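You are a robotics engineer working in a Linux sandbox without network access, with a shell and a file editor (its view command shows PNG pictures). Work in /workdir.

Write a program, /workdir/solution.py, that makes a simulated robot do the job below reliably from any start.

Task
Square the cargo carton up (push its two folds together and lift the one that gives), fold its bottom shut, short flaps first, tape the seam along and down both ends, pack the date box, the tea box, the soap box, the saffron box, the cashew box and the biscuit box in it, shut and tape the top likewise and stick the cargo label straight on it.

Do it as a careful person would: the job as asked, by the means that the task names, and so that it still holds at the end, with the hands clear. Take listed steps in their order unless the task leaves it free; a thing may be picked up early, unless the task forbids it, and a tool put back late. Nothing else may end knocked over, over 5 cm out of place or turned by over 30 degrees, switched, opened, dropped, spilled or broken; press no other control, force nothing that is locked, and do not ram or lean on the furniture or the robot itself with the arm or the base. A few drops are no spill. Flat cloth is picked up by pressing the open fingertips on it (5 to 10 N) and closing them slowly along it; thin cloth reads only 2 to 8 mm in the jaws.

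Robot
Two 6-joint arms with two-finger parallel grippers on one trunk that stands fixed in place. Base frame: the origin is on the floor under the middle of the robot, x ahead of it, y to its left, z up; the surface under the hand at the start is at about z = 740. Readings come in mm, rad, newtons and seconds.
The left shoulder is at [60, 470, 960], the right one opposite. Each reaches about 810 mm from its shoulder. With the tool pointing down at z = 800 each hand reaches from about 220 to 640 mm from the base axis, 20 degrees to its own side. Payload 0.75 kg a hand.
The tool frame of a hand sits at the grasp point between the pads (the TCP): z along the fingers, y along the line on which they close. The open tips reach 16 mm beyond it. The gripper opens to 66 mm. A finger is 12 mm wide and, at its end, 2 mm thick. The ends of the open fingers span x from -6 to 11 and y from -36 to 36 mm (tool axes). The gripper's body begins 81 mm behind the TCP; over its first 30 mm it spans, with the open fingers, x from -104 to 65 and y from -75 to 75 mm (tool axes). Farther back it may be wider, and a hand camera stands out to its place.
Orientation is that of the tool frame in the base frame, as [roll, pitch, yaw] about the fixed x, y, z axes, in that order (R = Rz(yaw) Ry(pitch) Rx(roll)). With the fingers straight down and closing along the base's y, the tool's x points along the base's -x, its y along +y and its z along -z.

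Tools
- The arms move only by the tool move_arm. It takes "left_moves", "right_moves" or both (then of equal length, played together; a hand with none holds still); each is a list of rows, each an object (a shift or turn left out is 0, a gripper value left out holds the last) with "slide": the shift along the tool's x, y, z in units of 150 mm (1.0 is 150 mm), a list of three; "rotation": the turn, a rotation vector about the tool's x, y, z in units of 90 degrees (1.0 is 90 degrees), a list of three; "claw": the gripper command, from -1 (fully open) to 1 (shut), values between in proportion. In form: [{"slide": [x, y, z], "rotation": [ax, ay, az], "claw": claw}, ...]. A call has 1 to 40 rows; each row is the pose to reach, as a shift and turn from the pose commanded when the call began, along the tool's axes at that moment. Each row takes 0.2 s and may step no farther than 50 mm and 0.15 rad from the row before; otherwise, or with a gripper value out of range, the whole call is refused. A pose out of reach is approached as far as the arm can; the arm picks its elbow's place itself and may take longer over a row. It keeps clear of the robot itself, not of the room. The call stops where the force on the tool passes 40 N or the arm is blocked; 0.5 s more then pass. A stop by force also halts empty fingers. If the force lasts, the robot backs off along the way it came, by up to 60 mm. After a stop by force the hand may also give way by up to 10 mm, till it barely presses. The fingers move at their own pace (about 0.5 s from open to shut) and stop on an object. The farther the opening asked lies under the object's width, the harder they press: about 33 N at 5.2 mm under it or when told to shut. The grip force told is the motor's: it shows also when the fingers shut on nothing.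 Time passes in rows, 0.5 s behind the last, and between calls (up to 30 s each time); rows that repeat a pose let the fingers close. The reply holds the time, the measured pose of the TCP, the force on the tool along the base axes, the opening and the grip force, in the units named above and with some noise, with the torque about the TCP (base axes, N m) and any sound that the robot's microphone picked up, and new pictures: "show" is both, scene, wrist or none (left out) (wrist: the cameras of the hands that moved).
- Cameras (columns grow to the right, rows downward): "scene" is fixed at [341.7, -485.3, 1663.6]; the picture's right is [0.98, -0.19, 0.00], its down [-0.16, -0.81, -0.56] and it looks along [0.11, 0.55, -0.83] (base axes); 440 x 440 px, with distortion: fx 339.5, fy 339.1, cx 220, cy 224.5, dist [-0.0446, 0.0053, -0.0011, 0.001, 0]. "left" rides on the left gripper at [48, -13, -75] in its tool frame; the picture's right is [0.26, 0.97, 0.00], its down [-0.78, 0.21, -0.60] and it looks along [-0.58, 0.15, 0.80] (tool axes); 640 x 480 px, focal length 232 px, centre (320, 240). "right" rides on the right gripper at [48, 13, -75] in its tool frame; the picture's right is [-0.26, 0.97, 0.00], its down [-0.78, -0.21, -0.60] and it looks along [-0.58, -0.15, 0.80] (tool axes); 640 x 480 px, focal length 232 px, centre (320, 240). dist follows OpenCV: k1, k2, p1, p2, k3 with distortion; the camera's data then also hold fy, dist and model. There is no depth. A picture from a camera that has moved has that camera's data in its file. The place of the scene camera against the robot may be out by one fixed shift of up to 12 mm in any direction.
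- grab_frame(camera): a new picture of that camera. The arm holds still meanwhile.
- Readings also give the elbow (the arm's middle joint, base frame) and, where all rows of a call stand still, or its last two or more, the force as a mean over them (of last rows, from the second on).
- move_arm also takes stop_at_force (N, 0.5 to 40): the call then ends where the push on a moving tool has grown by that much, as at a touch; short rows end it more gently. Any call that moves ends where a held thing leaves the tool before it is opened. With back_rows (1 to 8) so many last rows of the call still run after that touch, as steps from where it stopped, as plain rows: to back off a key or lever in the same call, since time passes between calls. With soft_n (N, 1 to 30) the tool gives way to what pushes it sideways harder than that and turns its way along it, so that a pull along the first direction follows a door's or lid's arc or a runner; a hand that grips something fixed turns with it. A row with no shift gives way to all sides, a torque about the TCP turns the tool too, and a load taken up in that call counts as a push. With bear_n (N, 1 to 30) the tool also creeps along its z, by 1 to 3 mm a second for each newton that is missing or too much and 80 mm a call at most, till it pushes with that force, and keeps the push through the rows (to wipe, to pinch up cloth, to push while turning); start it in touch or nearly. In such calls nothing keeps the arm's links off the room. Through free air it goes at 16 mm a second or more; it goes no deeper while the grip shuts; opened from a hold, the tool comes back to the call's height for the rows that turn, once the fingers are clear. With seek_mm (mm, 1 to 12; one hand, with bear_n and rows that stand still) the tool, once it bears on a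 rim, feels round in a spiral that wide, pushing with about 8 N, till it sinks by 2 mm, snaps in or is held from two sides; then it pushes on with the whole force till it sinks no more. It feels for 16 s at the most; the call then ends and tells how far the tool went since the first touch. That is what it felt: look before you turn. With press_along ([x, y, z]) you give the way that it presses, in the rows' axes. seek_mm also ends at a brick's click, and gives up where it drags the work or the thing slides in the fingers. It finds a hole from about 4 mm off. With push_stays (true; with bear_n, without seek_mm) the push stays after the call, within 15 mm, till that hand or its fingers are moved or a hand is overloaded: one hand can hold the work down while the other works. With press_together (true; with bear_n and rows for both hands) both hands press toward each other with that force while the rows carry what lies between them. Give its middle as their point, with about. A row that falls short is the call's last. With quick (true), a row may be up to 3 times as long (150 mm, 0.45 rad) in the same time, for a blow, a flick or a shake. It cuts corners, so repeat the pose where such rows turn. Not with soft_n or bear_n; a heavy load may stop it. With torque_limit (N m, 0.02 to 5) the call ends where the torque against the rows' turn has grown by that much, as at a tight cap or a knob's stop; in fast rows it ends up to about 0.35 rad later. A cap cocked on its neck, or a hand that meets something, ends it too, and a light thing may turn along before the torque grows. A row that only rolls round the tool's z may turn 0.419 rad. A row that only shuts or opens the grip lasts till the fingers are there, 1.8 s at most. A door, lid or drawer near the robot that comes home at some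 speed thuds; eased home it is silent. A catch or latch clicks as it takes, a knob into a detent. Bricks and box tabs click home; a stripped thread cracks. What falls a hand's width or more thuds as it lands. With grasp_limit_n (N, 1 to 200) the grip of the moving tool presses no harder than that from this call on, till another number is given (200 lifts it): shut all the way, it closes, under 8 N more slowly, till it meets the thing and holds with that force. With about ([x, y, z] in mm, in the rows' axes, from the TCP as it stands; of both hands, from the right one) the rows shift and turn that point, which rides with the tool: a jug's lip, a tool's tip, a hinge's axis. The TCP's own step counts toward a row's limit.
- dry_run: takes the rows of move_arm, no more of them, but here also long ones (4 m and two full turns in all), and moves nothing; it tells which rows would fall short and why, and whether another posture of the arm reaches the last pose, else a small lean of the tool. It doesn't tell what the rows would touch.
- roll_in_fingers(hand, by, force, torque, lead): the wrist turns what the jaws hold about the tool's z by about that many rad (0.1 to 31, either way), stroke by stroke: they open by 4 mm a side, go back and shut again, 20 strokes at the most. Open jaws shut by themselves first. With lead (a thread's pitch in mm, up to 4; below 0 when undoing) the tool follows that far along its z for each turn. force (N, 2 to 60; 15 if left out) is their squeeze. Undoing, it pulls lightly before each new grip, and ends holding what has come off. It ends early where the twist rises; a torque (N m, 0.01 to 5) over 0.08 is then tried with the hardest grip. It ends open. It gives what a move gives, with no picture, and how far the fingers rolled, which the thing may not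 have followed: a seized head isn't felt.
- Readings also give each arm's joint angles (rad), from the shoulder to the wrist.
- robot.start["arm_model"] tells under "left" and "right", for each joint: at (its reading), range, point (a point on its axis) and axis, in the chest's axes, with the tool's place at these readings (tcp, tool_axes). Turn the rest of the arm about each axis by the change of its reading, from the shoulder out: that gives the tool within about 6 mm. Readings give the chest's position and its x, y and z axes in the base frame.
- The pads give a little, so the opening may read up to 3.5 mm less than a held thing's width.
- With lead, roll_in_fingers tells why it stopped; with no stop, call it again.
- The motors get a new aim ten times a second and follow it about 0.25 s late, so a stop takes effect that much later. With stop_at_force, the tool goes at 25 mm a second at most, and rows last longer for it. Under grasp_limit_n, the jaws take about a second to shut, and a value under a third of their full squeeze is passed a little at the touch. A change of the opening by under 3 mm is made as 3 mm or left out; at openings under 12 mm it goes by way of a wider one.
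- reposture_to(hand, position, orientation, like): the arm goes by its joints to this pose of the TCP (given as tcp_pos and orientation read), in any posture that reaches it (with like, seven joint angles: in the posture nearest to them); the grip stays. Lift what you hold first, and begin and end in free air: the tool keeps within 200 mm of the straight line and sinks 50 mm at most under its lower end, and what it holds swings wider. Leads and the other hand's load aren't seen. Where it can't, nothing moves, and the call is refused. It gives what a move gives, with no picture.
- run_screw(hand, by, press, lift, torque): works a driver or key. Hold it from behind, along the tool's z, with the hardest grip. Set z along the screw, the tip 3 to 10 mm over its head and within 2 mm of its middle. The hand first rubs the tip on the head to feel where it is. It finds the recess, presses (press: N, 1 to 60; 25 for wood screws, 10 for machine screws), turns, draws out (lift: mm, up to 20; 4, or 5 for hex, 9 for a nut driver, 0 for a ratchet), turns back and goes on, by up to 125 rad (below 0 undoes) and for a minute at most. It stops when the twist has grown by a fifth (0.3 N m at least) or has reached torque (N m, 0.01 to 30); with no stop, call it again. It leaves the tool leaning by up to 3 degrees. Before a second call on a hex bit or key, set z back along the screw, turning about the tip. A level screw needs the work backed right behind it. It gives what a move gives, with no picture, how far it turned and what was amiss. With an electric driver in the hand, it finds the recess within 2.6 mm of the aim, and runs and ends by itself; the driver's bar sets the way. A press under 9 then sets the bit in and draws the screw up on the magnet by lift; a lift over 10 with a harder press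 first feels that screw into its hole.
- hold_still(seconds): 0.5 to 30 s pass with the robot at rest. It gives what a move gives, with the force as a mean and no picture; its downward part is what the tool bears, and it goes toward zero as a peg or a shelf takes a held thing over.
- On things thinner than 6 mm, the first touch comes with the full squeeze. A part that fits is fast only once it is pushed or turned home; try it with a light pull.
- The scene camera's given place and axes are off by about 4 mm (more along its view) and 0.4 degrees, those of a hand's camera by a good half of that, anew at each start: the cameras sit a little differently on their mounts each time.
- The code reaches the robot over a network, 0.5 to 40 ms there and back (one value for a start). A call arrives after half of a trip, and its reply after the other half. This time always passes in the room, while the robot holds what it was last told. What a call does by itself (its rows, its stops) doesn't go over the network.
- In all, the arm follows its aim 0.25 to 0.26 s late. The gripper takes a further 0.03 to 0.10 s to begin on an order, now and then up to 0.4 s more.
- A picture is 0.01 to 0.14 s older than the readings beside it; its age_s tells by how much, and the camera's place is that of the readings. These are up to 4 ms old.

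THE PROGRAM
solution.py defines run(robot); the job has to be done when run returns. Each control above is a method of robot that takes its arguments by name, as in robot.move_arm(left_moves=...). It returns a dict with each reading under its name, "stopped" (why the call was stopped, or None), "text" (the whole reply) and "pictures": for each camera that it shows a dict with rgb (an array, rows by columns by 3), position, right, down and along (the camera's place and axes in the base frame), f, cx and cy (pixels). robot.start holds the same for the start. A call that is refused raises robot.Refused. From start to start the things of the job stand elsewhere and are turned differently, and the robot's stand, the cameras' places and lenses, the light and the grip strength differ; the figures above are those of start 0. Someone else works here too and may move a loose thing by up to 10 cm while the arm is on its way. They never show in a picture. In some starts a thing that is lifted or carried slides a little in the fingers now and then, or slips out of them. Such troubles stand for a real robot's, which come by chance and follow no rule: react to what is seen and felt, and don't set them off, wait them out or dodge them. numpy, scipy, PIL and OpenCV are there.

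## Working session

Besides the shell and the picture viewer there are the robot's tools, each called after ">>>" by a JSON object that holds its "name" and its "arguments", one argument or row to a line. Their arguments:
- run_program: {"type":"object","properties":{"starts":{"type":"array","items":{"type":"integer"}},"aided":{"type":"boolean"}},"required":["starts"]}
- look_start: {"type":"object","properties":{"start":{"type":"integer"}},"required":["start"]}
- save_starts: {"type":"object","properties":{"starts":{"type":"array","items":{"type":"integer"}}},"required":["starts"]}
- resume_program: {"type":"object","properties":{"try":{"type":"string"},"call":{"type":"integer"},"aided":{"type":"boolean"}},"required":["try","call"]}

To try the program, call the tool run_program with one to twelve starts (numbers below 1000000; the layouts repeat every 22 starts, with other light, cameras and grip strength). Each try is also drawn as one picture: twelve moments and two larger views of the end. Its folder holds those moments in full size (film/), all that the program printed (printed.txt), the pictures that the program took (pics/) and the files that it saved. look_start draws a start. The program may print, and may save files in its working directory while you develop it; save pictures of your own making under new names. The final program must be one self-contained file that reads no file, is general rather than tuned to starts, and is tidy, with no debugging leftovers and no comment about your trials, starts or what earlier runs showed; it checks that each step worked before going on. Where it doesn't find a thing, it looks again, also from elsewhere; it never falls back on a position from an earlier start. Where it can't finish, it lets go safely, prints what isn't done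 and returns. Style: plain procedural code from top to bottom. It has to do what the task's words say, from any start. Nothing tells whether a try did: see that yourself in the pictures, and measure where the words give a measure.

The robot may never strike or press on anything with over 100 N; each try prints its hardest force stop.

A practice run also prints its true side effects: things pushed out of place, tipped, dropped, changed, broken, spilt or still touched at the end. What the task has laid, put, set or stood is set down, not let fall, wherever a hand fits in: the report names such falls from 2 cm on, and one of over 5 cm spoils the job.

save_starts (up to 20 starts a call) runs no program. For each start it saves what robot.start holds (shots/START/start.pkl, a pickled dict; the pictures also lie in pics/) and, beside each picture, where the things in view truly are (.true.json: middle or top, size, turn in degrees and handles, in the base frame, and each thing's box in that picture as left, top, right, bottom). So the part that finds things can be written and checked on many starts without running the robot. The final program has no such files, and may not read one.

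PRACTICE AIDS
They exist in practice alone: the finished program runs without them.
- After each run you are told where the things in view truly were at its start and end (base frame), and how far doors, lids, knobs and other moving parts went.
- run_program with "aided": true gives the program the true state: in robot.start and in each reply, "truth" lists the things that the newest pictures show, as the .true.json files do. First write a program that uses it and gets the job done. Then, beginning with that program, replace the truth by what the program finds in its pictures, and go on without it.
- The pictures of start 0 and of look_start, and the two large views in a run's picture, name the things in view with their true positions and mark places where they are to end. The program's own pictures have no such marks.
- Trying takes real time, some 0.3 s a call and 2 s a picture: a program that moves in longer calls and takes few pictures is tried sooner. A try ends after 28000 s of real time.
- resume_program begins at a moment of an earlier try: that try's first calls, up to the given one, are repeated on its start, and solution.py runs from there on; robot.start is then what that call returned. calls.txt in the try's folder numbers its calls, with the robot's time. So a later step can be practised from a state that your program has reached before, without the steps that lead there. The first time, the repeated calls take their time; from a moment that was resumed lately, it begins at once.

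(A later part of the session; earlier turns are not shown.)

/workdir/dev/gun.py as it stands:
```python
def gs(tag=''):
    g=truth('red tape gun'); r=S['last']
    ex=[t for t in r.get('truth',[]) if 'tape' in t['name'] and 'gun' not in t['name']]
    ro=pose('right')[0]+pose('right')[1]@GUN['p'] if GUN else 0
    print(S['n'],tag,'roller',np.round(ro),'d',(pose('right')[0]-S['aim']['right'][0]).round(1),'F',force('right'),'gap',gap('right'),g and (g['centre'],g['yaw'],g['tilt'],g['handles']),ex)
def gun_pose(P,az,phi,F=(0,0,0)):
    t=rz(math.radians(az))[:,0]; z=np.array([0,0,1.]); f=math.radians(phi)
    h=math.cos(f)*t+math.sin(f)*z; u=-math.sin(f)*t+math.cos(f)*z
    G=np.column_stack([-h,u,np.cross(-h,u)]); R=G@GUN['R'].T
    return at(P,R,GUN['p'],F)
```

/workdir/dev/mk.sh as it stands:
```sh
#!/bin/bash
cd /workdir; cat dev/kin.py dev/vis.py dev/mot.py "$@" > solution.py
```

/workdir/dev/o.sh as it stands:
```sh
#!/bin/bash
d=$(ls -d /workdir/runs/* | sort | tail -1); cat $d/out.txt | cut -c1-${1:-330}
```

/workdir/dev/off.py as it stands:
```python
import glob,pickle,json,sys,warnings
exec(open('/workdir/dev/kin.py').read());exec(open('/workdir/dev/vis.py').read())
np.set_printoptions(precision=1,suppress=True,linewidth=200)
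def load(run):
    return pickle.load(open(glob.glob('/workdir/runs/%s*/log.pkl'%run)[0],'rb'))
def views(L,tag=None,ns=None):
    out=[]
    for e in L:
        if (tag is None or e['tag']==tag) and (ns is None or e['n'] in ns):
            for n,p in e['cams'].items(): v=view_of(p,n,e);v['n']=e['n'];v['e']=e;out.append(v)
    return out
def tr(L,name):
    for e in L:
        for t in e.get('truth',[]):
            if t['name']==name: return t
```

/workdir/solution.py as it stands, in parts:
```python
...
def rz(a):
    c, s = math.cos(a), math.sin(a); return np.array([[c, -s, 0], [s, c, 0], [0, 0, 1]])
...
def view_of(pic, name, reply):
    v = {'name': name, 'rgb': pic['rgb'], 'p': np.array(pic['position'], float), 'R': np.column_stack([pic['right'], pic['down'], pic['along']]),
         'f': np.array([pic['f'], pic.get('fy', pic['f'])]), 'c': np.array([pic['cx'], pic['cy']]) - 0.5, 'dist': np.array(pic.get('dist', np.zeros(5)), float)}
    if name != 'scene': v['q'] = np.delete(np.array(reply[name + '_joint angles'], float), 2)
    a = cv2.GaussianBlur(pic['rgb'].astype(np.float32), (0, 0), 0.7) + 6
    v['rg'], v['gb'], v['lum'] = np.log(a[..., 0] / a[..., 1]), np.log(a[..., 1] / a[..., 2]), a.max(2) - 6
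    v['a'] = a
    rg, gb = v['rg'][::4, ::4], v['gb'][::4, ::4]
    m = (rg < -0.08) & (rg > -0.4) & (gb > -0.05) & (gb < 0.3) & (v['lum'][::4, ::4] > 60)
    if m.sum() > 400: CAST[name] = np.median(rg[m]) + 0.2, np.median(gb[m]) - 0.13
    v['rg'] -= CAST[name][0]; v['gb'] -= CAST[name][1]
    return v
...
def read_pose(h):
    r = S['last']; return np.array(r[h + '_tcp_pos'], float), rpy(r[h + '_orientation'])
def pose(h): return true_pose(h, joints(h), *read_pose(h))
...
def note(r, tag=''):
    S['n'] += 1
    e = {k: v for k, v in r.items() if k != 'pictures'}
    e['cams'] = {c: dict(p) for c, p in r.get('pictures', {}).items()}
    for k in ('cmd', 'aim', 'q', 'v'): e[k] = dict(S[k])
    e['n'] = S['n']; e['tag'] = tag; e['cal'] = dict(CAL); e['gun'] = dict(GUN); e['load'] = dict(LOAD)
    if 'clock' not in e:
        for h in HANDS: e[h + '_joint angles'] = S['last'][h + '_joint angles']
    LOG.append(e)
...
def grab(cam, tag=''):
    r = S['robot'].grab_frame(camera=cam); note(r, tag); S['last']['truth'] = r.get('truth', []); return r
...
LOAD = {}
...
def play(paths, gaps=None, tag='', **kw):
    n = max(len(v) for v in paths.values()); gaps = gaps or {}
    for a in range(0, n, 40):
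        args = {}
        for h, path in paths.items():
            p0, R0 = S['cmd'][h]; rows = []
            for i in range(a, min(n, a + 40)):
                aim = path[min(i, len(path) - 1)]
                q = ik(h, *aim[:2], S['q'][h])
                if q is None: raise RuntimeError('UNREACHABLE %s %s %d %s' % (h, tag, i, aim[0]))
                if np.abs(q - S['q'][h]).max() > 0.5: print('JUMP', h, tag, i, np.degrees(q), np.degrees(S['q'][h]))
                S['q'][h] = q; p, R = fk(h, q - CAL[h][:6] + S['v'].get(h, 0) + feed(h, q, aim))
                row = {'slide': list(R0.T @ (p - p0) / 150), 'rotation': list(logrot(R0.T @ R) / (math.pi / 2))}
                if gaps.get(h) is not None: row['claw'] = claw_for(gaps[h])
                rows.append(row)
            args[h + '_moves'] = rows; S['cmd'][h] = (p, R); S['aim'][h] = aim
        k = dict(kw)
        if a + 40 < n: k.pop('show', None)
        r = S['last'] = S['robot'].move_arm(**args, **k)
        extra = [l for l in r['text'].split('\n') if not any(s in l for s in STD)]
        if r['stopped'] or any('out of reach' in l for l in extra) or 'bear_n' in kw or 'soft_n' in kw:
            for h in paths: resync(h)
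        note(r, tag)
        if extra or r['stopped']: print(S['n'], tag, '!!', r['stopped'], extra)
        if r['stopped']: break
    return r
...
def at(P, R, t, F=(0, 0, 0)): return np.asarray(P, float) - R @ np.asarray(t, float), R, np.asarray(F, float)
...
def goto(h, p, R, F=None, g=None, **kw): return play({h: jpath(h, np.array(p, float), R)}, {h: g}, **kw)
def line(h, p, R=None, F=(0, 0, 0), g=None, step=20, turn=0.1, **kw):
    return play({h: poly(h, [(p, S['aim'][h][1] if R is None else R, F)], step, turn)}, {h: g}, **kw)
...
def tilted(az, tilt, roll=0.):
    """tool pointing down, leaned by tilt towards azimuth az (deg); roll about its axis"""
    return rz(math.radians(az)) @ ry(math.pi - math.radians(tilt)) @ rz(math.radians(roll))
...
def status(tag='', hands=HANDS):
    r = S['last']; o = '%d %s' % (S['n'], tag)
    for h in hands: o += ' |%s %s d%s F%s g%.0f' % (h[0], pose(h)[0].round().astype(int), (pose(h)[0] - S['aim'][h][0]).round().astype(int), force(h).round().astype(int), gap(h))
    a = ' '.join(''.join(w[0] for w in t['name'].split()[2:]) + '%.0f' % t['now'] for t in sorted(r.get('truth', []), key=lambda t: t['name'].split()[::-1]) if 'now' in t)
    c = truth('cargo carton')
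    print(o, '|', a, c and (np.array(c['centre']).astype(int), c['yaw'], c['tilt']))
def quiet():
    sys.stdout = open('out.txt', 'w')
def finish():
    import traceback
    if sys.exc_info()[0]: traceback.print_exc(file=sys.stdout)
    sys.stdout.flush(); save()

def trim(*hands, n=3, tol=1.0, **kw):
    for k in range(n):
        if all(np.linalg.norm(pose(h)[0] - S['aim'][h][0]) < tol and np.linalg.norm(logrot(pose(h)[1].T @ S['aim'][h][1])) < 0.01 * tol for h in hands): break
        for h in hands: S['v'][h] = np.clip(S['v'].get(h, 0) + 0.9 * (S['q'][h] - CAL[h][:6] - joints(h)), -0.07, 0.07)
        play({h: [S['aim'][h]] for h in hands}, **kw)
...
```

View /workdir/v.png

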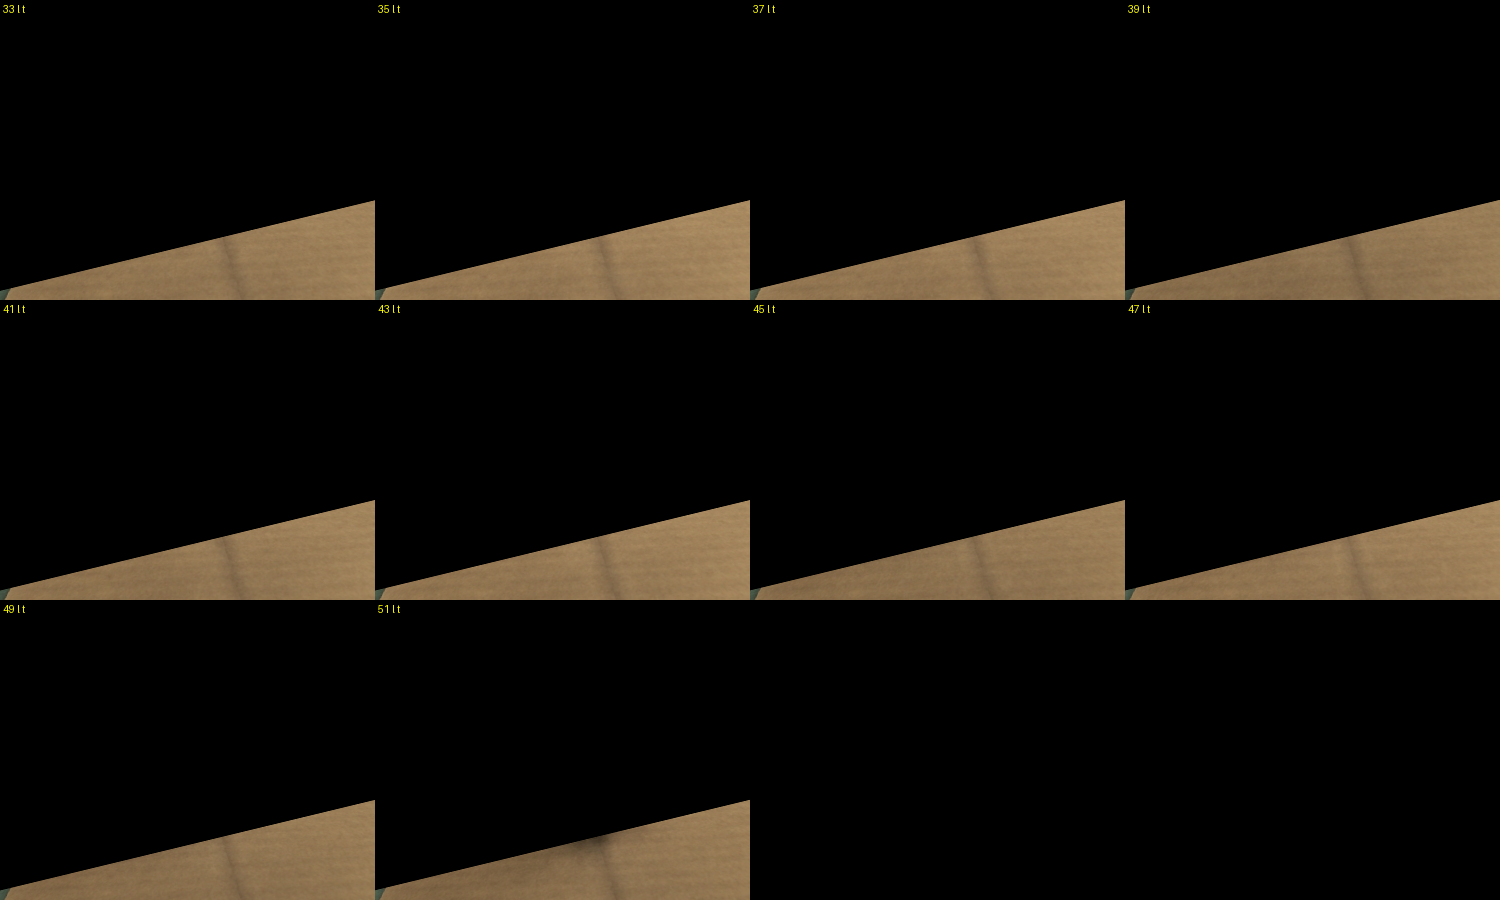

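```bash
cd /workdir; cat > dev/dry.py <<'E'
import runpy,sys,pickle,glob,os,copy
import numpy as np
os.makedirs('/tmp/dry',exist_ok=True); os.chdir('/tmp/dry')
M=runpy.run_path('/workdir/solution.py'); G=M['run'].__globals__
G['quiet']=lambda:None; G['save']=lambda:None
class Ref(Exception): pass
class Fake:
    Refused=Ref
    def __init__(s):
        s.start=pickle.load(open('/workdir/shots/%s/start.pkl'%(sys.argv[1] if len(sys.argv)>1 else 0),'rb')); s.cur=None; s.worst={}
        s.start['truth']=[t for f in glob.glob('/workdir/shots/%s/pics/*.true.json'%(sys.argv[1] if len(sys.argv)>1 else 0)) for t in __import__('json').load(open(f))['things']]
    def ini(s):
        if s.cur is None:
            s.r={k:v for k,v in G['S']['last'].items() if k in('truth',) or k.startswith(('left_','right_','clock'))}
            s.cur={h:G['S']['cmd0'][h] for h in G['HANDS']}; s.q={h:G['joints'](h) for h in G['HANDS']}
    def put(s,h,p,R):
        q=G['ik'](h,p,R,s.q[h])
        if q is None: print('DRY unreachable',h,p); return
        d=np.abs(q-s.q[h]).max()
        if d>0.45: print('DRY jump',h,np.degrees(s.q[h]).round(),np.degrees(q).round())
        s.q[h]=q; s.r[h+'_tcp_pos']=list(p); s.r[h+'_orientation']=list(G['Rot'].from_matrix(R).as_euler('xyz')); s.r[h+'_joint angles']=list(np.insert(q,2,0))
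    def rep(s): return dict(s.r,stopped=None,text='',pictures={})
    def move_arm(s,**k):
        s.ini()
        for h in G['HANDS']:
            if h+'_moves' not in k: continue
            p0,R0=s.cur[h]; pp,RR=p0,R0; m=9
            for row in k[h+'_moves']:
                p=p0+R0@np.array(row['slide'])*150; R=R0@G['rotvec'](np.array(row['rotation'])*np.pi/2)
                if np.linalg.norm(p-pp)>50 or np.linalg.norm(G['logrot'](RR.T@R))>0.15: print('DRY long row',h,G['S']['n'],np.linalg.norm(p-pp),np.linalg.norm(G['logrot'](RR.T@R)))
                pp,RR=p,R; s.put(h,p,R); m=min(m,abs(s.q[h][4]))
            s.cur[h]=(p,R)
            if '-v' in sys.argv or m<0.15: print('  dry',G['S']['n']+1,h,len(k[h+'_moves']),np.degrees(s.q[h]).round(),'min q4 %.0f'%np.degrees(m))
        return s.rep()
    def reposture_to(s,hand,position,orientation,like):
        s.ini(); s.q[hand]=np.delete(like,2); s.cur[hand]=(np.array(position),G['rpy'](orientation)); s.put(hand,*s.cur[hand]); print('  dry swing',hand,np.degrees(s.q[hand]).round()); return s.rep()
    def grab_frame(s,camera): s.ini(); return {'pictures':{},'truth':s.r.get('truth',[])}
    def hold_still(s,seconds): s.ini(); return s.rep()
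oi=G['init']
def init(*a,**k):
    oi(*a,**k); G['S']['cmd0']=dict(G['S']['cmd'])
G['init']=init
if '-v' not in sys.argv:
    for f in ('status','gs'): G[f]=lambda *a,**k:None
M['run'](Fake())
E
cat > dev/e8.py <<'E'
def run(robot):
    init(robot,('015',16)); quiet()
    try:
        GUN['R']=np.array([[-0.809,0,-0.588],[0,1,0],[0.588,0,-0.809]]); GUN['R']=Rot.from_matrix(GUN['R']).as_matrix(); GUN['p']=np.array([-160.4,-37.6,107.6]); LOAD['right']=(np.array([-63,3,37.]),4.0)
        az=178; t=rz(math.radians(az))[:,0]; P0=np.array([470,-90,753.5+12])
        line('right',pose('right')[0]+[0,0,120])
        goto('right',*gun_pose(P0+[0,0,150],az,70)); line('right',*gun_pose(P0+[0,0,40],az,70)); trim('right')
        RL=tilted(-90,35,0); T=[2,0,16]
        goto('left',*at([430,50,820],RL,T)[:2]); line('left',*at([430,50,753],RL,T,[0,0,-5]),step=10); status()
        for dz,F in ((10,0),(0,0),(0,4),(0,8)):
            line('right',*gun_pose(P0+[0,0,dz],az,70,[0,0,-F]),step=5,tag='t'); gs(); grab('left','t')
        for s in (15,30,50,80):
            line('right',*gun_pose(P0+t*s,az,70,[0,0,-8]),step=5,tag='t'); gs(); grab('left','t')
        status()
        for dz in (10,30,50):
            line('right',*gun_pose(P0+t*80+[0,0,dz],az,70),step=5,show='scene',tag='t'); gs(); grab('left','t')
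        status()
    finally: finish()
E
dev/mk.sh dev/gun.py dev/e8.py; python3 dev/dry.py 18 -v | grep -i dry
```

```text
  dry 17 right 6 [ -8.  22.  68.  28.  89. -97.] min q4 77
  dry 18 right 25 [36.  8. 86. 45. 43. 95.] min q4 43
  dry 19 right 6 [ 36.  13. 100.  64.  33.  70.] min q4 33
  dry 20 right 1 [ 36.  14. 101.  64.  33.  70.] min q4 33
  dry 21 right 1 [ 36.  14. 101.  64.  33.  70.] min q4 33
  dry 22 left 16 [ 37.  36.  88.  49.  40. -80.] min q4 40
  dry 23 left 7 [ 37.  44.  89.  57.  34. -89.] min q4 34
  dry 24 right 6 [ 36.  17. 103.  71.  31.  61.] min q4 31
  dry 26 right 2 [ 36.  18. 104.  73.  31.  58.] min q4 31
  dry 28 right 2 [ 36.  19. 104.  73.  31.  58.] min q4 31
  dry 30 right 2 [ 36.  19. 105.  73.  31.  58.] min q4 31
  dry 32 right 4 [ 37.  17. 108.  74.  29.  57.] min q4 29
  dry 34 right 3 [ 39.  15. 111.  76.  28.  55.] min q4 28
  dry 36 right 4 [ 41.  13. 114.  79.  26.  54.] min q4 26
  dry 38 right 6 [ 44.   9. 119.  84.  23.  51.] min q4 23
  dry 40 right 4 [ 44.   7. 118.  80.  24.  55.] min q4 23
  dry 42 right 4 [ 44.   5. 116.  73.  24.  63.] min q4 24
  dry 44 right 4 [ 44.   3. 114.  66.  25.  71.] min q4 24
```

>>> {"name": "resume_program", "arguments": {
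  "try": "015_start18",
  "call": 16,
  "aided": true
}}

```text
start 18: the program ran to its end; ended at 54 s after 28 calls; force stops 0; side effects: parcel left is still touched; parcel left top is still touched; parcel gun is still touched; picture: runs/020_start18/film.png
truly, at the start (base frame, mm): cargo carton middle [383.0, 102.0, 742.0], turned -86.0 degrees; date box middle [331.0, 334.0, 758.0], turned 96.0 degrees; cargo carton inside top [339.0, 99.0, 828.0], turned -86.0 degrees; tea box middle [611.0, 442.0, 760.0], turned 66.0 degrees; soap box middle [308.0, 450.0, 755.0], turned -153.0 degrees; saffron box middle [509.0, 342.0, 751.0], turned -74.0 degrees; cashew box middle [619.0, 307.0, 759.0], turned 99.0 degrees; biscuit box middle [452.0, 475.0, 757.0], turned -20.0 degrees; cargo label middle [292.0, -286.0, 815.0], turned -101.0 degrees; cargo carton back bottom flap middle [300.0, -74.0, 752.0], turned to 0.0 degrees (shut 90.0, open 0.0); cargo carton back wall middle [394.0, -68.0, 752.0], turned to 178.0 degrees (shut 90.0, open 0.0); cargo carton front bottom flap middle [289.0, 96.0, 742.0], turned to 0.0 degrees (shut 90.0, open 0.0); cargo carton left bottom flap middle [291.0, 131.0, 749.0], turned to 0.0 degrees (shut 90.0, open 0.0); cargo carton left wall middle [381.0, 137.0, 749.0], turned to 2.0 degrees (shut 90.0, open 0.0); cargo carton back top flap middle [488.0, -62.0, 752.0], turned to 0.0 degrees (shut 90.0, open 0.0); cargo carton front top flap middle [477.0, 108.0, 742.0], turned to 0.0 degrees (shut 90.0, open 0.0)
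truly, at the end (base frame, mm): date box middle [331.0, 334.0, 758.0], turned 96.0 degrees; tea box middle [611.0, 442.0, 760.0], turned 66.0 degrees; soap box middle [308.0, 450.0, 755.0], turned -153.0 degrees; saffron box middle [509.0, 342.0, 751.0], turned -74.0 degrees; cashew box middle [619.0, 307.0, 759.0], turned 99.0 degrees; biscuit box middle [452.0, 475.0, 757.0], turned -20.0 degrees; cargo label middle [292.0, -286.0, 815.0], turned -101.0 degrees; cargo carton front top flap middle [478.0, 105.0, 742.0], turned to 0.0 degrees (shut 90.0, open 0.0); red tape gun middle [394.0, -89.0, 947.0], turned -6.0 degrees; cargo carton left wall middle [382.0, 133.0, 749.0], turned to 2.0 degrees (shut 90.0, open 0.0); cargo carton left top flap middle [472.0, 140.0, 748.0], turned to 0.3 degrees (shut 90.0, open 0.0); cargo carton back wall middle [396.0, -71.0, 752.0], turned to 178.0 degrees (shut 90.0, open 0.0); cargo carton back top flap middle [489.0, -65.0, 751.0], turned to 0.4 degrees (shut 90.0, open 0.0); cargo carton front bottom flap middle [291.0, 92.0, 742.0], turned to 0.0 degrees (shut 90.0, open 0.0); cargo carton left bottom flap middle [292.0, 127.0, 749.0], turned to 0.0 degrees (shut 90.0, open 0.0); cargo carton back bottom flap middle [302.0, -77.0, 752.0], turned to 0.0 degrees (shut 90.0, open 0.0)
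truly, parts that move: cargo carton back bottom flap turns from 90 (shut) to 0 (open) degrees: 0 at the start, 0 to 0 on the way, 0 at the end; cargo carton back wall turns from 90 (shut) to 0 (open) degrees: 178 at the start, 178 to 178 on the way, 178 at the end; cargo carton front bottom flap turns from 90 (shut) to 0 (open) degrees: 0 at the start, 0 to 0 on the way, 0 at the end; cargo carton left bottom flap turns from 90 (shut) to 0 (open) degrees: 0 at the start, 0 to 0 on the way, 0 at the end; cargo carton left wall turns from 90 (shut) to 0 (open) degrees: 2 at the start, 2 to 2 on the way, 2 at the end; cargo carton back top flap turns from 90 (shut) to 0 (open) degrees: 0 at the start, 0 to 0.5 on the way, 0.4 at the end; cargo carton front top flap turns from 90 (shut) to 0 (open) degrees: 0 at the start, 0 to 0 on the way, 0 at the end; cargo carton left top flap turns from 90 (shut) to 0 (open) degrees: 0 at the start, 0 to 0.3 on the way, 0.3 at the end
```

```bash
cd /workdir; dev/o.sh; python3 dev/up.py - 4 left:t 435,-90,780 200
```

```text
22  |l [427  62 767] d[-3  4  0] F[-5  8 19] g66 |r [439 -83 998] d[-1 -1 -2] F[-1 -1 -3] g22 | fbf0 btf0 ftf0 ltf0 bw178 lw2 (array([384, 100, 742]), -86.0, 0)
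23  roller [470. -90. 776.] d [-0.1 -0.1  0.1] F [-0.3  0.5 -2.8] gap 21.7 ([476.0, -87.0, 925.0], -1.0, 89, [[429.0, -86.0, 1008.0]]) []
25  roller [470. -90. 766.] d [-0.5 -0.1  0.7] F [ 0.8 -0.7 -2.2] gap 21.7 ([476.0, -87.0, 916.0], -1.0, 89, [[429.0, -86.0, 998.0]]) []
27  roller [471. -89. 766.] d [ 0.2  0.2 -0.1] F [-0.6 -0.1  2.3] gap 21.7 ([477.0, -87.0, 915.0], -1.0, 90, [[429.0, -86.0, 998.0]]) []
29  roller [471. -90. 766.] d [-0.5  0.6 -0.2] F [-1.4 -1.   7.5] gap 21.7 ([476.0, -86.0, 915.0], -1.0, 89, [[428.0, -86.0, 998.0]]) []
31  roller [463. -92. 765.] d [ 5.2 -1.5 -0.7] F [3.9 2.3 6.7] gap 21.7 ([467.0, -88.0, 915.0], -2.0, 89, [[418.0, -87.0, 997.0]]) []
33  roller [448. -92. 765.] d [ 4.9 -1.5 -0.8] F [2.8 2.2 6.7] gap 21.7 ([452.0, -88.0, 916.0], -2.0, 89, [[403.0, -87.0, 997.0]]) []
35  roller [427. -91. 765.] d [ 5.1 -1.  -0.5] F [3.3 0.4 5.2] gap 21.7 ([433.0, -87.0, 916.0], -2.0, 89, [[383.0, -86.0, 997.0]]) []
37  roller [397. -90. 765.] d [ 4.7 -1.5 -0.6] F [3.2 1.9 5.9] gap 21.7 ([402.0, -87.0, 916.0], -2.0, 89, [[353.0, -86.0, 997.0]]) []
38  |l [428  61 767] d[-2  3  0] F[-4  6 16] g66 |r [364 -80 959] d[ 5 -2 -1] F[3 2 6] g22 | fbf0 lbf0 btf0 ftf0 ltf0 bw178 lw2 None
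39  roller [386. -91. 766.] d [-1.3 -1.6 -9.3] F [ 1.8  1.  -4.2] gap 21.7 ([395.0, -87.0, 916.0], -3.0, 89, [[348.0, -86.0, 999.0]]) []
41  roller [382. -96. 777.] d [ -2.9  -3.7 -18.2] F [ 0.  -0.7 -6.6] gap 21.7 ([393.0, -90.0, 927.0], -6.0, 88, [[347.0, -87.0, 1010.0]]) []
43  roller [383. -95. 796.] d [ -2.1  -2.9 -18.6] F [-0.1  0.6 -6.3] gap 21.7 ([394.0, -89.0, 947.0], -6.0, 88, [[348.0, -86.0, 1030.0]]) []
44  |l [428  60 768] d[-2  3  0] F[-4  5 16] g66 |r [358 -82 991] d[ -2  -3 -19] F[ 0  1 -6] g22 | fbf0 lbf0 btf0 ftf0 ltf0 bw178 lw2 rw2 None
/workdir/runs/020_start18 11 (1500, 900)
```

View /workdir/v.png

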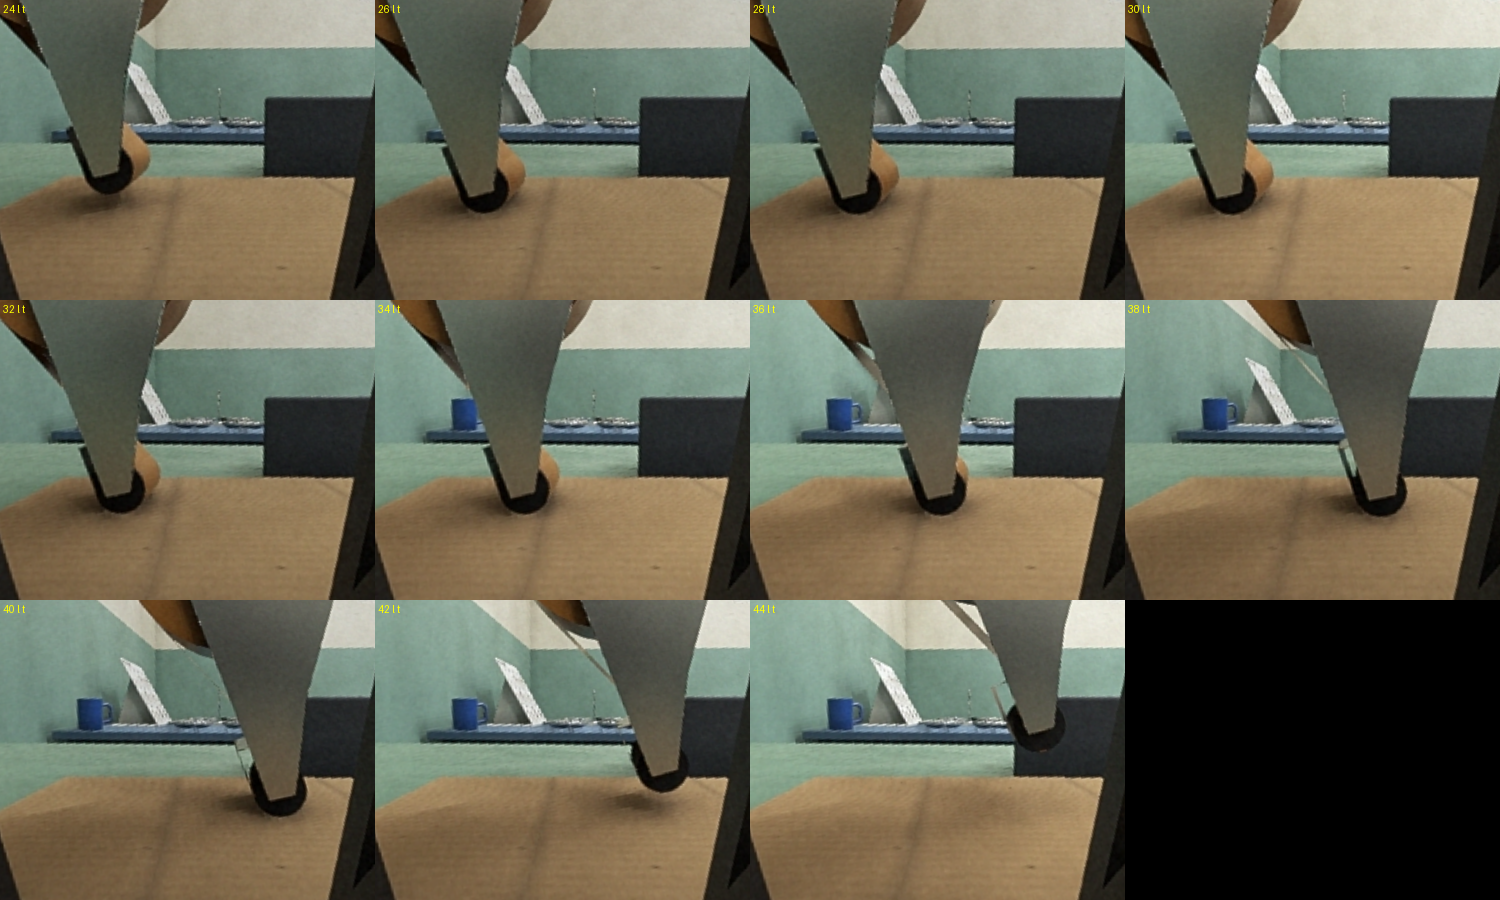

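```bash
cd /workdir; cat > dev/e9.py <<'E'
def run(robot):
    init(robot,('020',44)); quiet()
    try:
        az=178; t=rz(math.radians(az))[:,0]; P0=np.array([470,-90,753.5+12])
        for phi,F,a,b in ((35,12,0,70),(15,10,0,70),(115,12,0,70),(125,10,20,70),(90,15,70,0)):
            line('right',*gun_pose(P0+t*a+[0,0,40],az,phi),step=10)
            line('right',*gun_pose(P0+t*a,az,phi,[0,0,-F]),step=5); gs(); grab('left','t')
            line('right',*gun_pose(P0+t*b,az,phi,[0,0,-F]),step=5); gs(); grab('left','t')
            line('right',*gun_pose(P0+t*b+[0,0,40],az,phi),step=10); gs(); grab('left','t')
        status()
    finally: finish()
E
dev/mk.sh dev/gun.py dev/e9.py; python3 dev/dry.py 18 | grep -i dry
```

```text
DRY jump right [ 49.   2. 123. 108.  15.  18.] [ 51.   3. 126. 131.  15.  -8.]
DRY jump right [ 57.  16. 136. 175.  42. -59.] [ 58.  15. 136.  -4. -42. 120.]Traceback (most recent call last):
  File "/workdir/dev/dry.py", line 45, in <module>
    M['run'](Fake())
    ~~~~~~~~^^^^^^^^
  File "/workdir/solution.py", line 353, in run
    line('right',*gun_pose(P0+t*a+[0,0,40],az,phi),step=10)
    ~~~~^^^^^^^^^^^^^^^^^^^^^^^^^^^^^^^^^^^^^^^^^^^^^^^^^^^
  File "/workdir/solution.py", line 284, in line
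    return play({h: poly(h, [(p, S['aim'][h][1] if R is None else R, F)], step, turn)}, {h: g}, **kw)
  File "/workdir/solution.py", line 237, in play
    if q is None: raise RuntimeError('UNREACHABLE %s %s %d %s' % (h, tag, i, aim[0]))
                  ^^^^^^^^^^^^^^^^^^^^^^^^^^^^^^^^^^^^^^^^^^^^^^^^^^^^^^^^^^^^^^^^^^^
RuntimeError: UNREACHABLE right  35 [576.  -86.4 962.6]
```

```bash
cd /workdir; cat > dev/e9.py <<'E'
def run(robot):
    init(robot,('020',44)); quiet()
    try:
        az=178; t=rz(math.radians(az))[:,0]; P0=np.array([470,-90,753.5+12])
        for phi,F,a,b in ((40,12,-20,40),(90,15,70,0),(105,12,60,130),(122,10,110,170)):
            line('right',*gun_pose(P0+t*a+[0,0,40],az,phi),step=10)
            line('right',*gun_pose(P0+t*a,az,phi,[0,0,-F]),step=5); gs(); grab('left','t')
            line('right',*gun_pose(P0+t*b,az,phi,[0,0,-F]),step=5); gs(); grab('left','t')
            line('right',*gun_pose(P0+t*b+[0,0,40],az,phi),step=10); gs(); grab('left','t')
        status()
    finally: finish()
E
dev/mk.sh dev/gun.py dev/e9.py; python3 dev/dry.py 18 2>&1| grep -i -E "dry|Error"
```

```text
(no output)
```

>>> {"name": "resume_program", "arguments": {
  "try": "020_start18",
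  "call": 44,
  "aided": true
}}

```text
start 18: the program ran to its end; ended at 91 s after 28 calls; force stops 0; side effects: parcel left is still touched; parcel left top is still touched; parcel gun is still touched; picture: runs/021_start18/film.png
truly, at the start (base frame, mm): cargo carton middle [383.0, 102.0, 742.0], turned -86.0 degrees; date box middle [331.0, 334.0, 758.0], turned 96.0 degrees; cargo carton inside top [339.0, 99.0, 828.0], turned -86.0 degrees; tea box middle [611.0, 442.0, 760.0], turned 66.0 degrees; soap box middle [308.0, 450.0, 755.0], turned -153.0 degrees; saffron box middle [509.0, 342.0, 751.0], turned -74.0 degrees; cashew box middle [619.0, 307.0, 759.0], turned 99.0 degrees; biscuit box middle [452.0, 475.0, 757.0], turned -20.0 degrees; cargo label middle [292.0, -286.0, 815.0], turned -101.0 degrees; cargo carton back bottom flap middle [300.0, -74.0, 752.0], turned to 0.0 degrees (shut 90.0, open 0.0); cargo carton back wall middle [394.0, -68.0, 752.0], turned to 178.0 degrees (shut 90.0, open 0.0); cargo carton front bottom flap middle [289.0, 96.0, 742.0], turned to 0.0 degrees (shut 90.0, open 0.0); cargo carton left bottom flap middle [291.0, 131.0, 749.0], turned to 0.0 degrees (shut 90.0, open 0.0); cargo carton left wall middle [381.0, 137.0, 749.0], turned to 2.0 degrees (shut 90.0, open 0.0); cargo carton back top flap middle [488.0, -62.0, 752.0], turned to 0.0 degrees (shut 90.0, open 0.0); cargo carton front top flap middle [477.0, 108.0, 742.0], turned to 0.0 degrees (shut 90.0, open 0.0)
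truly, at the end (base frame, mm): date box middle [331.0, 334.0, 758.0], turned 96.0 degrees; tea box middle [611.0, 442.0, 760.0], turned 66.0 degrees; soap box middle [308.0, 450.0, 755.0], turned -153.0 degrees; saffron box middle [509.0, 342.0, 751.0], turned -74.0 degrees; cashew box middle [619.0, 307.0, 759.0], turned 99.0 degrees; biscuit box middle [452.0, 475.0, 757.0], turned -20.0 degrees; cargo label middle [292.0, -286.0, 815.0], turned -101.0 degrees; cargo carton front top flap middle [479.0, 103.0, 742.0], turned to 0.0 degrees (shut 90.0, open 0.0); red tape gun middle [397.0, -95.0, 882.0], turned -175.0 degrees; cargo carton left wall middle [383.0, 132.0, 749.0], turned to 2.0 degrees (shut 90.0, open 0.0); cargo carton left top flap middle [473.0, 138.0, 748.0], turned to 0.3 degrees (shut 90.0, open 0.0); cargo carton back wall middle [397.0, -73.0, 752.0], turned to 178.0 degrees (shut 90.0, open 0.0); cargo carton back top flap middle [490.0, -66.0, 751.0], turned to 0.4 degrees (shut 90.0, open 0.0); cargo carton front bottom flap middle [292.0, 91.0, 742.0], turned to 0.0 degrees (shut 90.0, open 0.0); cargo carton left bottom flap middle [293.0, 126.0, 749.0], turned to 0.0 degrees (shut 90.0, open 0.0); cargo carton back bottom flap middle [303.0, -79.0, 751.0], turned to 0.4 degrees (shut 90.0, open 0.0)
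truly, parts that move: cargo carton back bottom flap turns from 90 (shut) to 0 (open) degrees: 0 at the start, 0 to 0.4 on the way, 0.4 at the end; cargo carton back wall turns from 90 (shut) to 0 (open) degrees: 178 at the start, 178 to 178 on the way, 178 at the end; cargo carton front bottom flap turns from 90 (shut) to 0 (open) degrees: 0 at the start, 0 to 0 on the way, 0 at the end; cargo carton left bottom flap turns from 90 (shut) to 0 (open) degrees: 0 at the start, 0 to 0 on the way, 0 at the end; cargo carton left wall turns from 90 (shut) to 0 (open) degrees: 2 at the start, 2 to 2 on the way, 2 at the end; cargo carton back top flap turns from 90 (shut) to 0 (open) degrees: 0 at the start, 0 to 0.5 on the way, 0.4 at the end; cargo carton front top flap turns from 90 (shut) to 0 (open) degrees: 0 at the start, 0 to 0 on the way, 0 at the end; cargo carton left top flap turns from 90 (shut) to 0 (open) degrees: 0 at the start, 0 to 0.3 on the way, 0.3 at the end
```

```bash
cd /workdir; dev/o.sh; python3 dev/up.py - 3 left:t 410,-90,780 300
```

```text
46  roller [489. -97. 760.] d [-2.8 -2.3 -7. ] F [0.1 0.4 5.9] gap 21.7 ([418.0, -89.0, 892.0], -2.0, 88, [[334.0, -86.0, 936.0]]) []
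JUMP right  10 [ 56.3  10.9 135.4  -4.2 -34.1 126.7] [ 55.5  11.2 134.8 174.3  33.9 -52.4]
48  roller [432. -87. 759.] d [ 0.4 -0.8 -7.7] F [ 2.2  2.2 -2.7] gap 21.7 ([362.0, -85.0, 891.0], -1.0, 91, [[277.0, -84.0, 934.0]]) []
50  roller [437. -80. 812.] d [1.6 1.  2.6] F [-0.2 -0.5 -7.3] gap 21.7 ([363.0, -83.0, 939.0], 1.0, 93, [[279.0, -83.0, 984.0]]) []
JUMP right  3 [  47.9    4.1  125.1  -58.   -17.7 -173.3] [ 50.1   3.6 127.6 -41.5 -17.8 168.7]
53  roller [363. -89. 766.] d [-21.4   0.2  -3.3] F [ 3.1  1.2 10.8] gap 21.7 ([431.0, -86.0, 900.0], -171.0, 89, [[425.0, -85.0, 995.0]]) []
55  roller [414. -92. 752.] d [-33.5   4.4 -19.4] F [-5.2 -0.7  6.5] gap 24.1 ([477.0, -89.0, 884.0], -165.0, 85, [[491.0, -80.0, 978.0]]) []
57  roller [428. -99. 784.] d [-24.8   1.1 -26.3] F [ 0.6  0.4 -5.8] gap 21.7 ([496.0, -90.0, 915.0], -161.0, 87, [[493.0, -86.0, 1010.0]]) []
60  roller [ 371. -100.  765.] d [-23.4  -2.7  -9.7] F [0.7 0.  5.3] gap 21.7 ([471.0, -93.0, 875.0], -173.0, 88, [[493.0, -89.0, 968.0]]) []
62  roller [ 301. -102.  755.] d [-20.4  -5.6 -20.9] F [5.2 2.5 0.1] gap 22.8 ([400.0, -95.0, 865.0], -173.0, 88, [[429.0, -91.0, 956.0]]) []
64  roller [ 306. -100.  796.] d [-21.2  -4.4 -17. ] F [-0.7  0.6 -6.7] gap 21.7 ([405.0, -94.0, 908.0], -173.0, 88, [[424.0, -90.0, 1001.0]]) []
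67  roller [ 325. -105.  767.] d [-24.4  -4.2 -10.8] F [-1.3 -0.4  1.5] gap 21.7 ([454.0, -96.0, 844.0], -174.0, 88, [[498.0, -90.0, 928.0]]) []
69  roller [ 269. -100.  765.] d [-19.1  -6.5 -13.8] F [4.3 2.6 0.6] gap 21.7 ([398.0, -96.0, 842.0], -176.0, 89, [[444.0, -92.0, 925.0]]) []
71  roller [ 268. -101.  805.] d [-21.4  -5.3 -12.7] F [-0.2  1.  -5.5] gap 21.7 ([397.0, -95.0, 882.0], -175.0, 89, [[442.0, -91.0, 966.0]]) []
72  |l [429  59 768] d[-1  1  1] F[-2  4 16] g66 |r [413 -87 937] d[-21  -5 -13] F[ 0  1 -6] g22 | fbf0 lbf0 btf0 ftf0 ltf0 bw178 lw2 None
/workdir/runs/021_start18 12 (1440, 1536)
```

View /workdir/v.png

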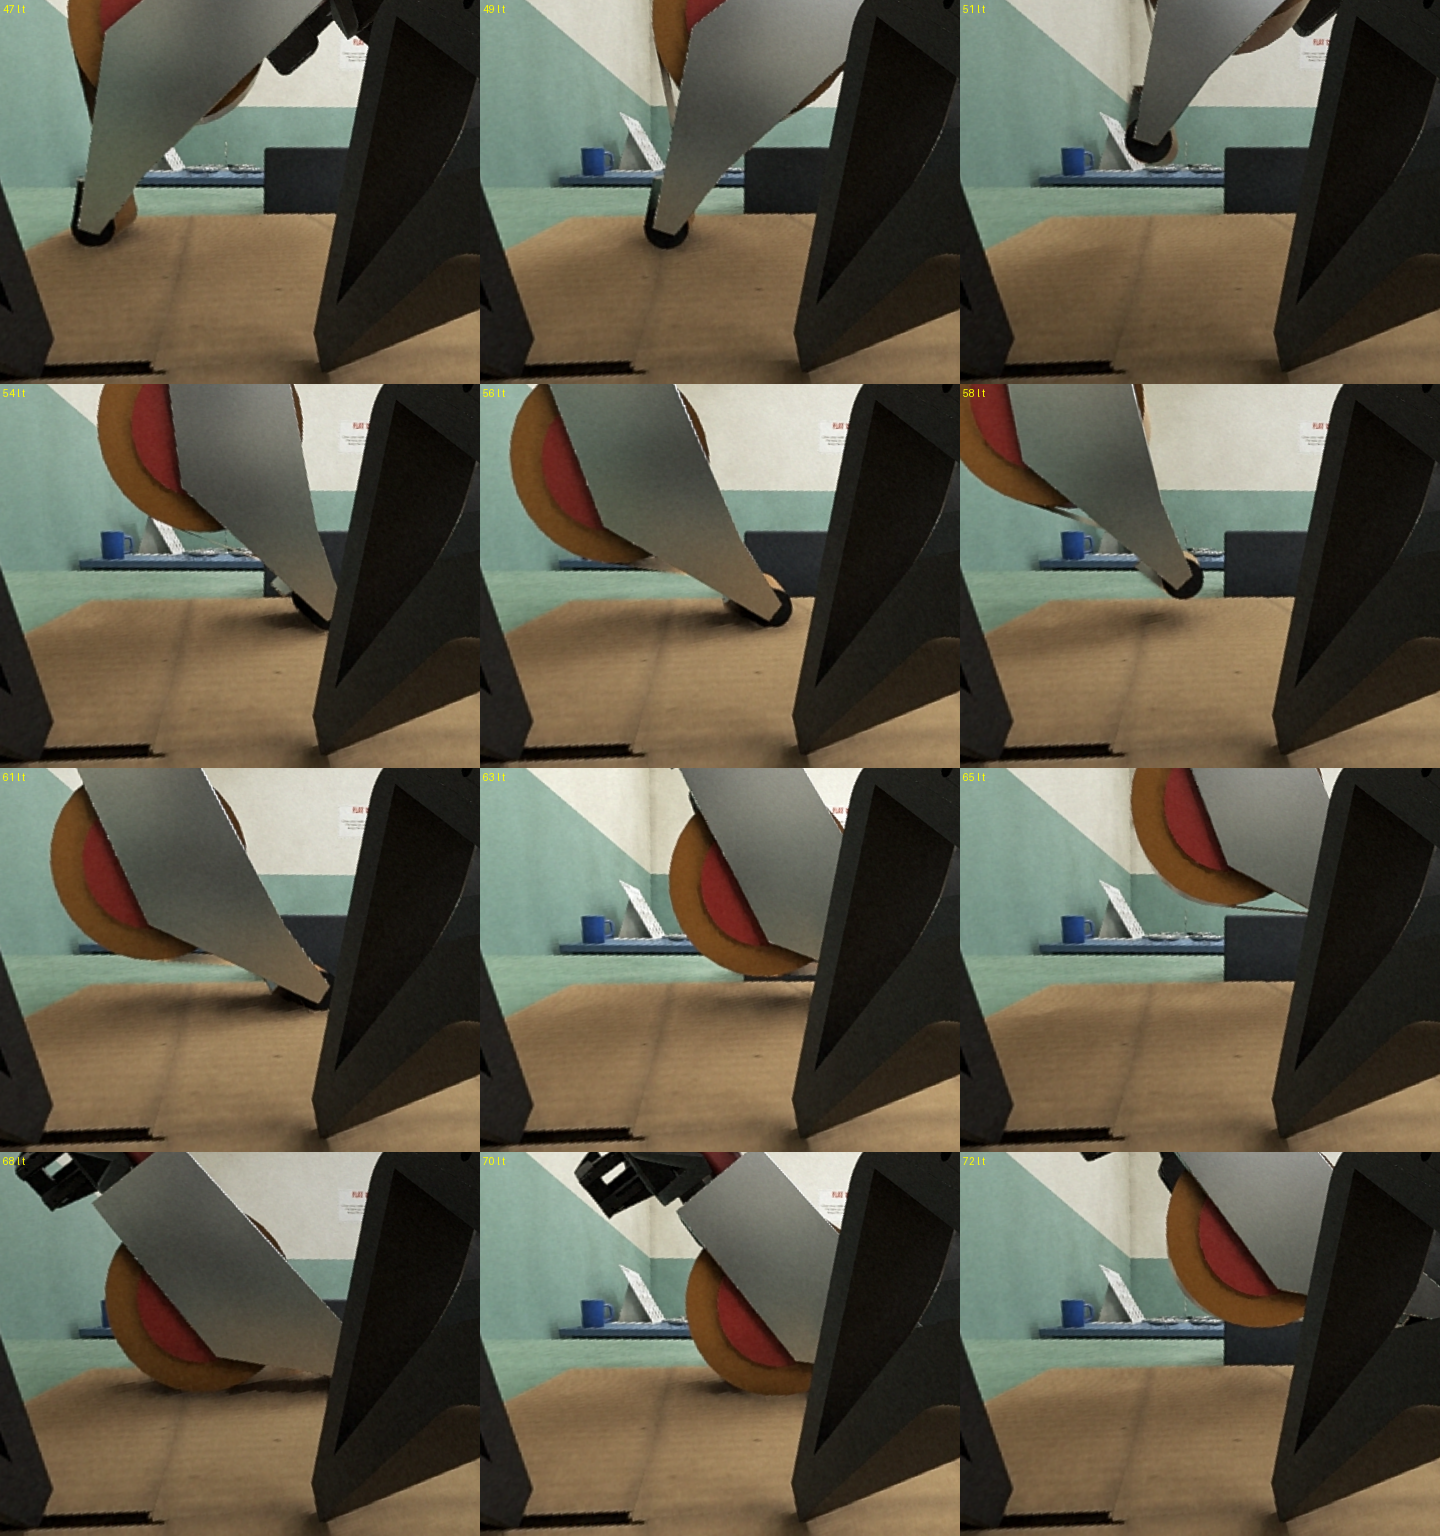

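```bash
cd /workdir; cat > dev/e9.py <<'E'
def run(robot):
    init(robot,('020',44)); quiet()
    try:
        az=184; t=rz(math.radians(az))[:,0]; P0=np.array([378,132,750.5+12])
        RL=tilted(-80,35,0); T=[2,0,16]
        line('left',pose('left')[0]+[0,0,80]); goto('left',*at([380,300,830],tilted(-90,45,0),T)[:2])
        line('right',pose('right')[0]+[0,0,30])
        for phi,F,a,b in ((60,9,0,90),(60,9,-40,0)):
            line('right',*gun_pose(P0+t*a+[0,0,40],az,phi),step=15); trim('right')
            line('right',*gun_pose(P0+t*a,az,phi,[0,0,-F]),step=5); gs(); grab('left','t')
            line('right',*gun_pose(P0+t*b,az,phi,[0,0,-F]),step=5); gs(); grab('left','t')
            line('right',*gun_pose(P0+t*b+[0,0,40],az,phi),step=10); gs(); grab('left','t')
        status()
    finally: finish()
E
dev/mk.sh dev/gun.py dev/e9.py; python3 dev/dry.py 18 -v 2>&1| grep -i -E "dry|Error"
```

```text
  dry 45 left 5 [ 37.  34.  89.  48.  41. -79.] min q4 35
  dry 46 left 9 [   2.   17.  128.   68.   52. -133.] min q4 42
  dry 47 right 1 [ 44.   1. 113.  63.  26.  74.] min q4 26
  dry 48 right 15 [ 67.  29.  79.  32.  11. 106.] min q4 11
  dry 49 right 1 [ 67.  30.  79.  32.  11. 106.] min q4 11
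  dry 50 right 1 [ 67.  30.  79.  32.  11. 107.] min q4 11
  dry 51 right 8 [67. 35. 83. 52.  8. 86.] min q4 8
DRY jump right [ 75.  29.  93.  12.  -1. 130.] [ 76.  29.  94. -22.  -1. 164.]
DRY jump right [ 76.  29.  94. -22.  -1. 164.] [ 77.  28.  94. 122.  -4.  20.]
  dry 53 right 18 [ 77.  28.  94. 122.  -4.  20.] min q4 0
DRY jump right [ 77.  28.  94. 122.  -4.  20.] [ 77.  27.  94. 153.  -5. -11.]
  dry 55 right 5 [ 77.  24.  91. 171.  -9. -28.] min q4 5
DRY jump right [ 77.  24.  91. 171.  -9. -28.] [ 75.  25.  89.   3.   5. 139.]
  dry 57 right 9 [ 63.  34.  72.  35.  16. 102.] min q4 5
  dry 58 right 8 [63. 39. 76. 49. 13. 87.] min q4 13
  dry 60 right 8 [67. 35. 83. 52.  8. 86.] min q4 8
  dry 62 right 5 [ 67.  30.  79.  32.  11. 107.] min q4 8
```

>>> {"name": "resume_program", "arguments": {
  "try": "020_start18",
  "call": 44,
  "aided": true
}}

```text
start 18: the program ran to its end; ended at 82 s after 22 calls; force stops 0; side effects: parcel gun is still touched; picture: runs/022_start18/film.png
truly, at the start (base frame, mm): cargo carton middle [383.0, 102.0, 742.0], turned -86.0 degrees; date box middle [331.0, 334.0, 758.0], turned 96.0 degrees; cargo carton inside top [339.0, 99.0, 828.0], turned -86.0 degrees; tea box middle [611.0, 442.0, 760.0], turned 66.0 degrees; soap box middle [308.0, 450.0, 755.0], turned -153.0 degrees; saffron box middle [509.0, 342.0, 751.0], turned -74.0 degrees; cashew box middle [619.0, 307.0, 759.0], turned 99.0 degrees; biscuit box middle [452.0, 475.0, 757.0], turned -20.0 degrees; cargo label middle [292.0, -286.0, 815.0], turned -101.0 degrees; cargo carton back bottom flap middle [300.0, -74.0, 752.0], turned to 0.0 degrees (shut 90.0, open 0.0); cargo carton back wall middle [394.0, -68.0,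 752.0], turned to 178.0 degrees (shut 90.0, open 0.0); cargo carton front bottom flap middle [289.0, 96.0, 742.0], turned to 0.0 degrees (shut 90.0, open 0.0); cargo carton left bottom flap middle [291.0, 131.0, 749.0], turned to 0.0 degrees (shut 90.0, open 0.0); cargo carton left wall middle [381.0, 137.0, 749.0], turned to 2.0 degrees (shut 90.0, open 0.0); cargo carton back top flap middle [488.0, -62.0, 752.0], turned to 0.0 degrees (shut 90.0, open 0.0); cargo carton front top flap middle [477.0, 108.0, 742.0], turned to 0.0 degrees (shut 90.0, open 0.0)
truly, at the end (base frame, mm): cargo carton middle [381.0, 101.0, 742.0], turned -85.0 degrees; date box middle [331.0, 334.0, 758.0], turned 96.0 degrees; cargo carton inside top [337.0, 97.0, 828.0], turned -85.0 degrees; tea box middle [611.0, 442.0, 760.0], turned 66.0 degrees; soap box middle [308.0, 450.0, 755.0], turned -153.0 degrees; saffron box middle [509.0, 342.0, 751.0], turned -74.0 degrees; cashew box middle [619.0, 307.0, 759.0], turned 99.0 degrees; biscuit box middle [452.0, 475.0, 757.0], turned -20.0 degrees; cargo label middle [292.0, -286.0, 815.0], turned -101.0 degrees; red tape gun middle [364.0, 129.0, 931.0], turned 1.0 degrees; cargo carton left wall middle [378.0, 136.0, 749.0], turned to 2.0 degrees (shut 90.0, open 0.0); cargo carton left top flap middle [468.0, 143.0, 748.0], turned to 0.3 degrees (shut 90.0, open 0.0); cargo carton left bottom flap middle [289.0, 128.0, 748.0], turned to 0.3 degrees (shut 90.0, open 0.0); cargo carton front bottom flap middle [288.0, 93.0, 742.0], turned to 0.0 degrees (shut 90.0, open 0.0); cargo carton front top flap middle [475.0, 108.0, 742.0], turned to 0.0 degrees (shut 90.0, open 0.0); cargo carton back bottom flap middle [302.0, -77.0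, 752.0], turned to 0.0 degrees (shut 90.0, open 0.0)
truly, parts that move: cargo carton back bottom flap turns from 90 (shut) to 0 (open) degrees: 0 at the start, 0 to 0 on the way, 0 at the end; cargo carton back wall turns from 90 (shut) to 0 (open) degrees: 178 at the start, 178 to 178 on the way, 178 at the end; cargo carton front bottom flap turns from 90 (shut) to 0 (open) degrees: 0 at the start, 0 to 0 on the way, 0 at the end; cargo carton left bottom flap turns from 90 (shut) to 0 (open) degrees: 0 at the start, 0 to 0.3 on the way, 0.3 at the end; cargo carton left wall turns from 90 (shut) to 0 (open) degrees: 2 at the start, 2 to 2 on the way, 2 at the end; cargo carton back top flap turns from 90 (shut) to 0 (open) degrees: 0 at the start, 0 to 0.4 on the way, 0.4 at the end; cargo carton front top flap turns from 90 (shut) to 0 (open) degrees: 0 at the start, 0 to 0 on the way, 0 at the end; cargo carton left top flap turns from 90 (shut) to 0 (open) degrees: 0.3 at the start, 0.3 to 0.3 on the way, 0.3 at the end
```

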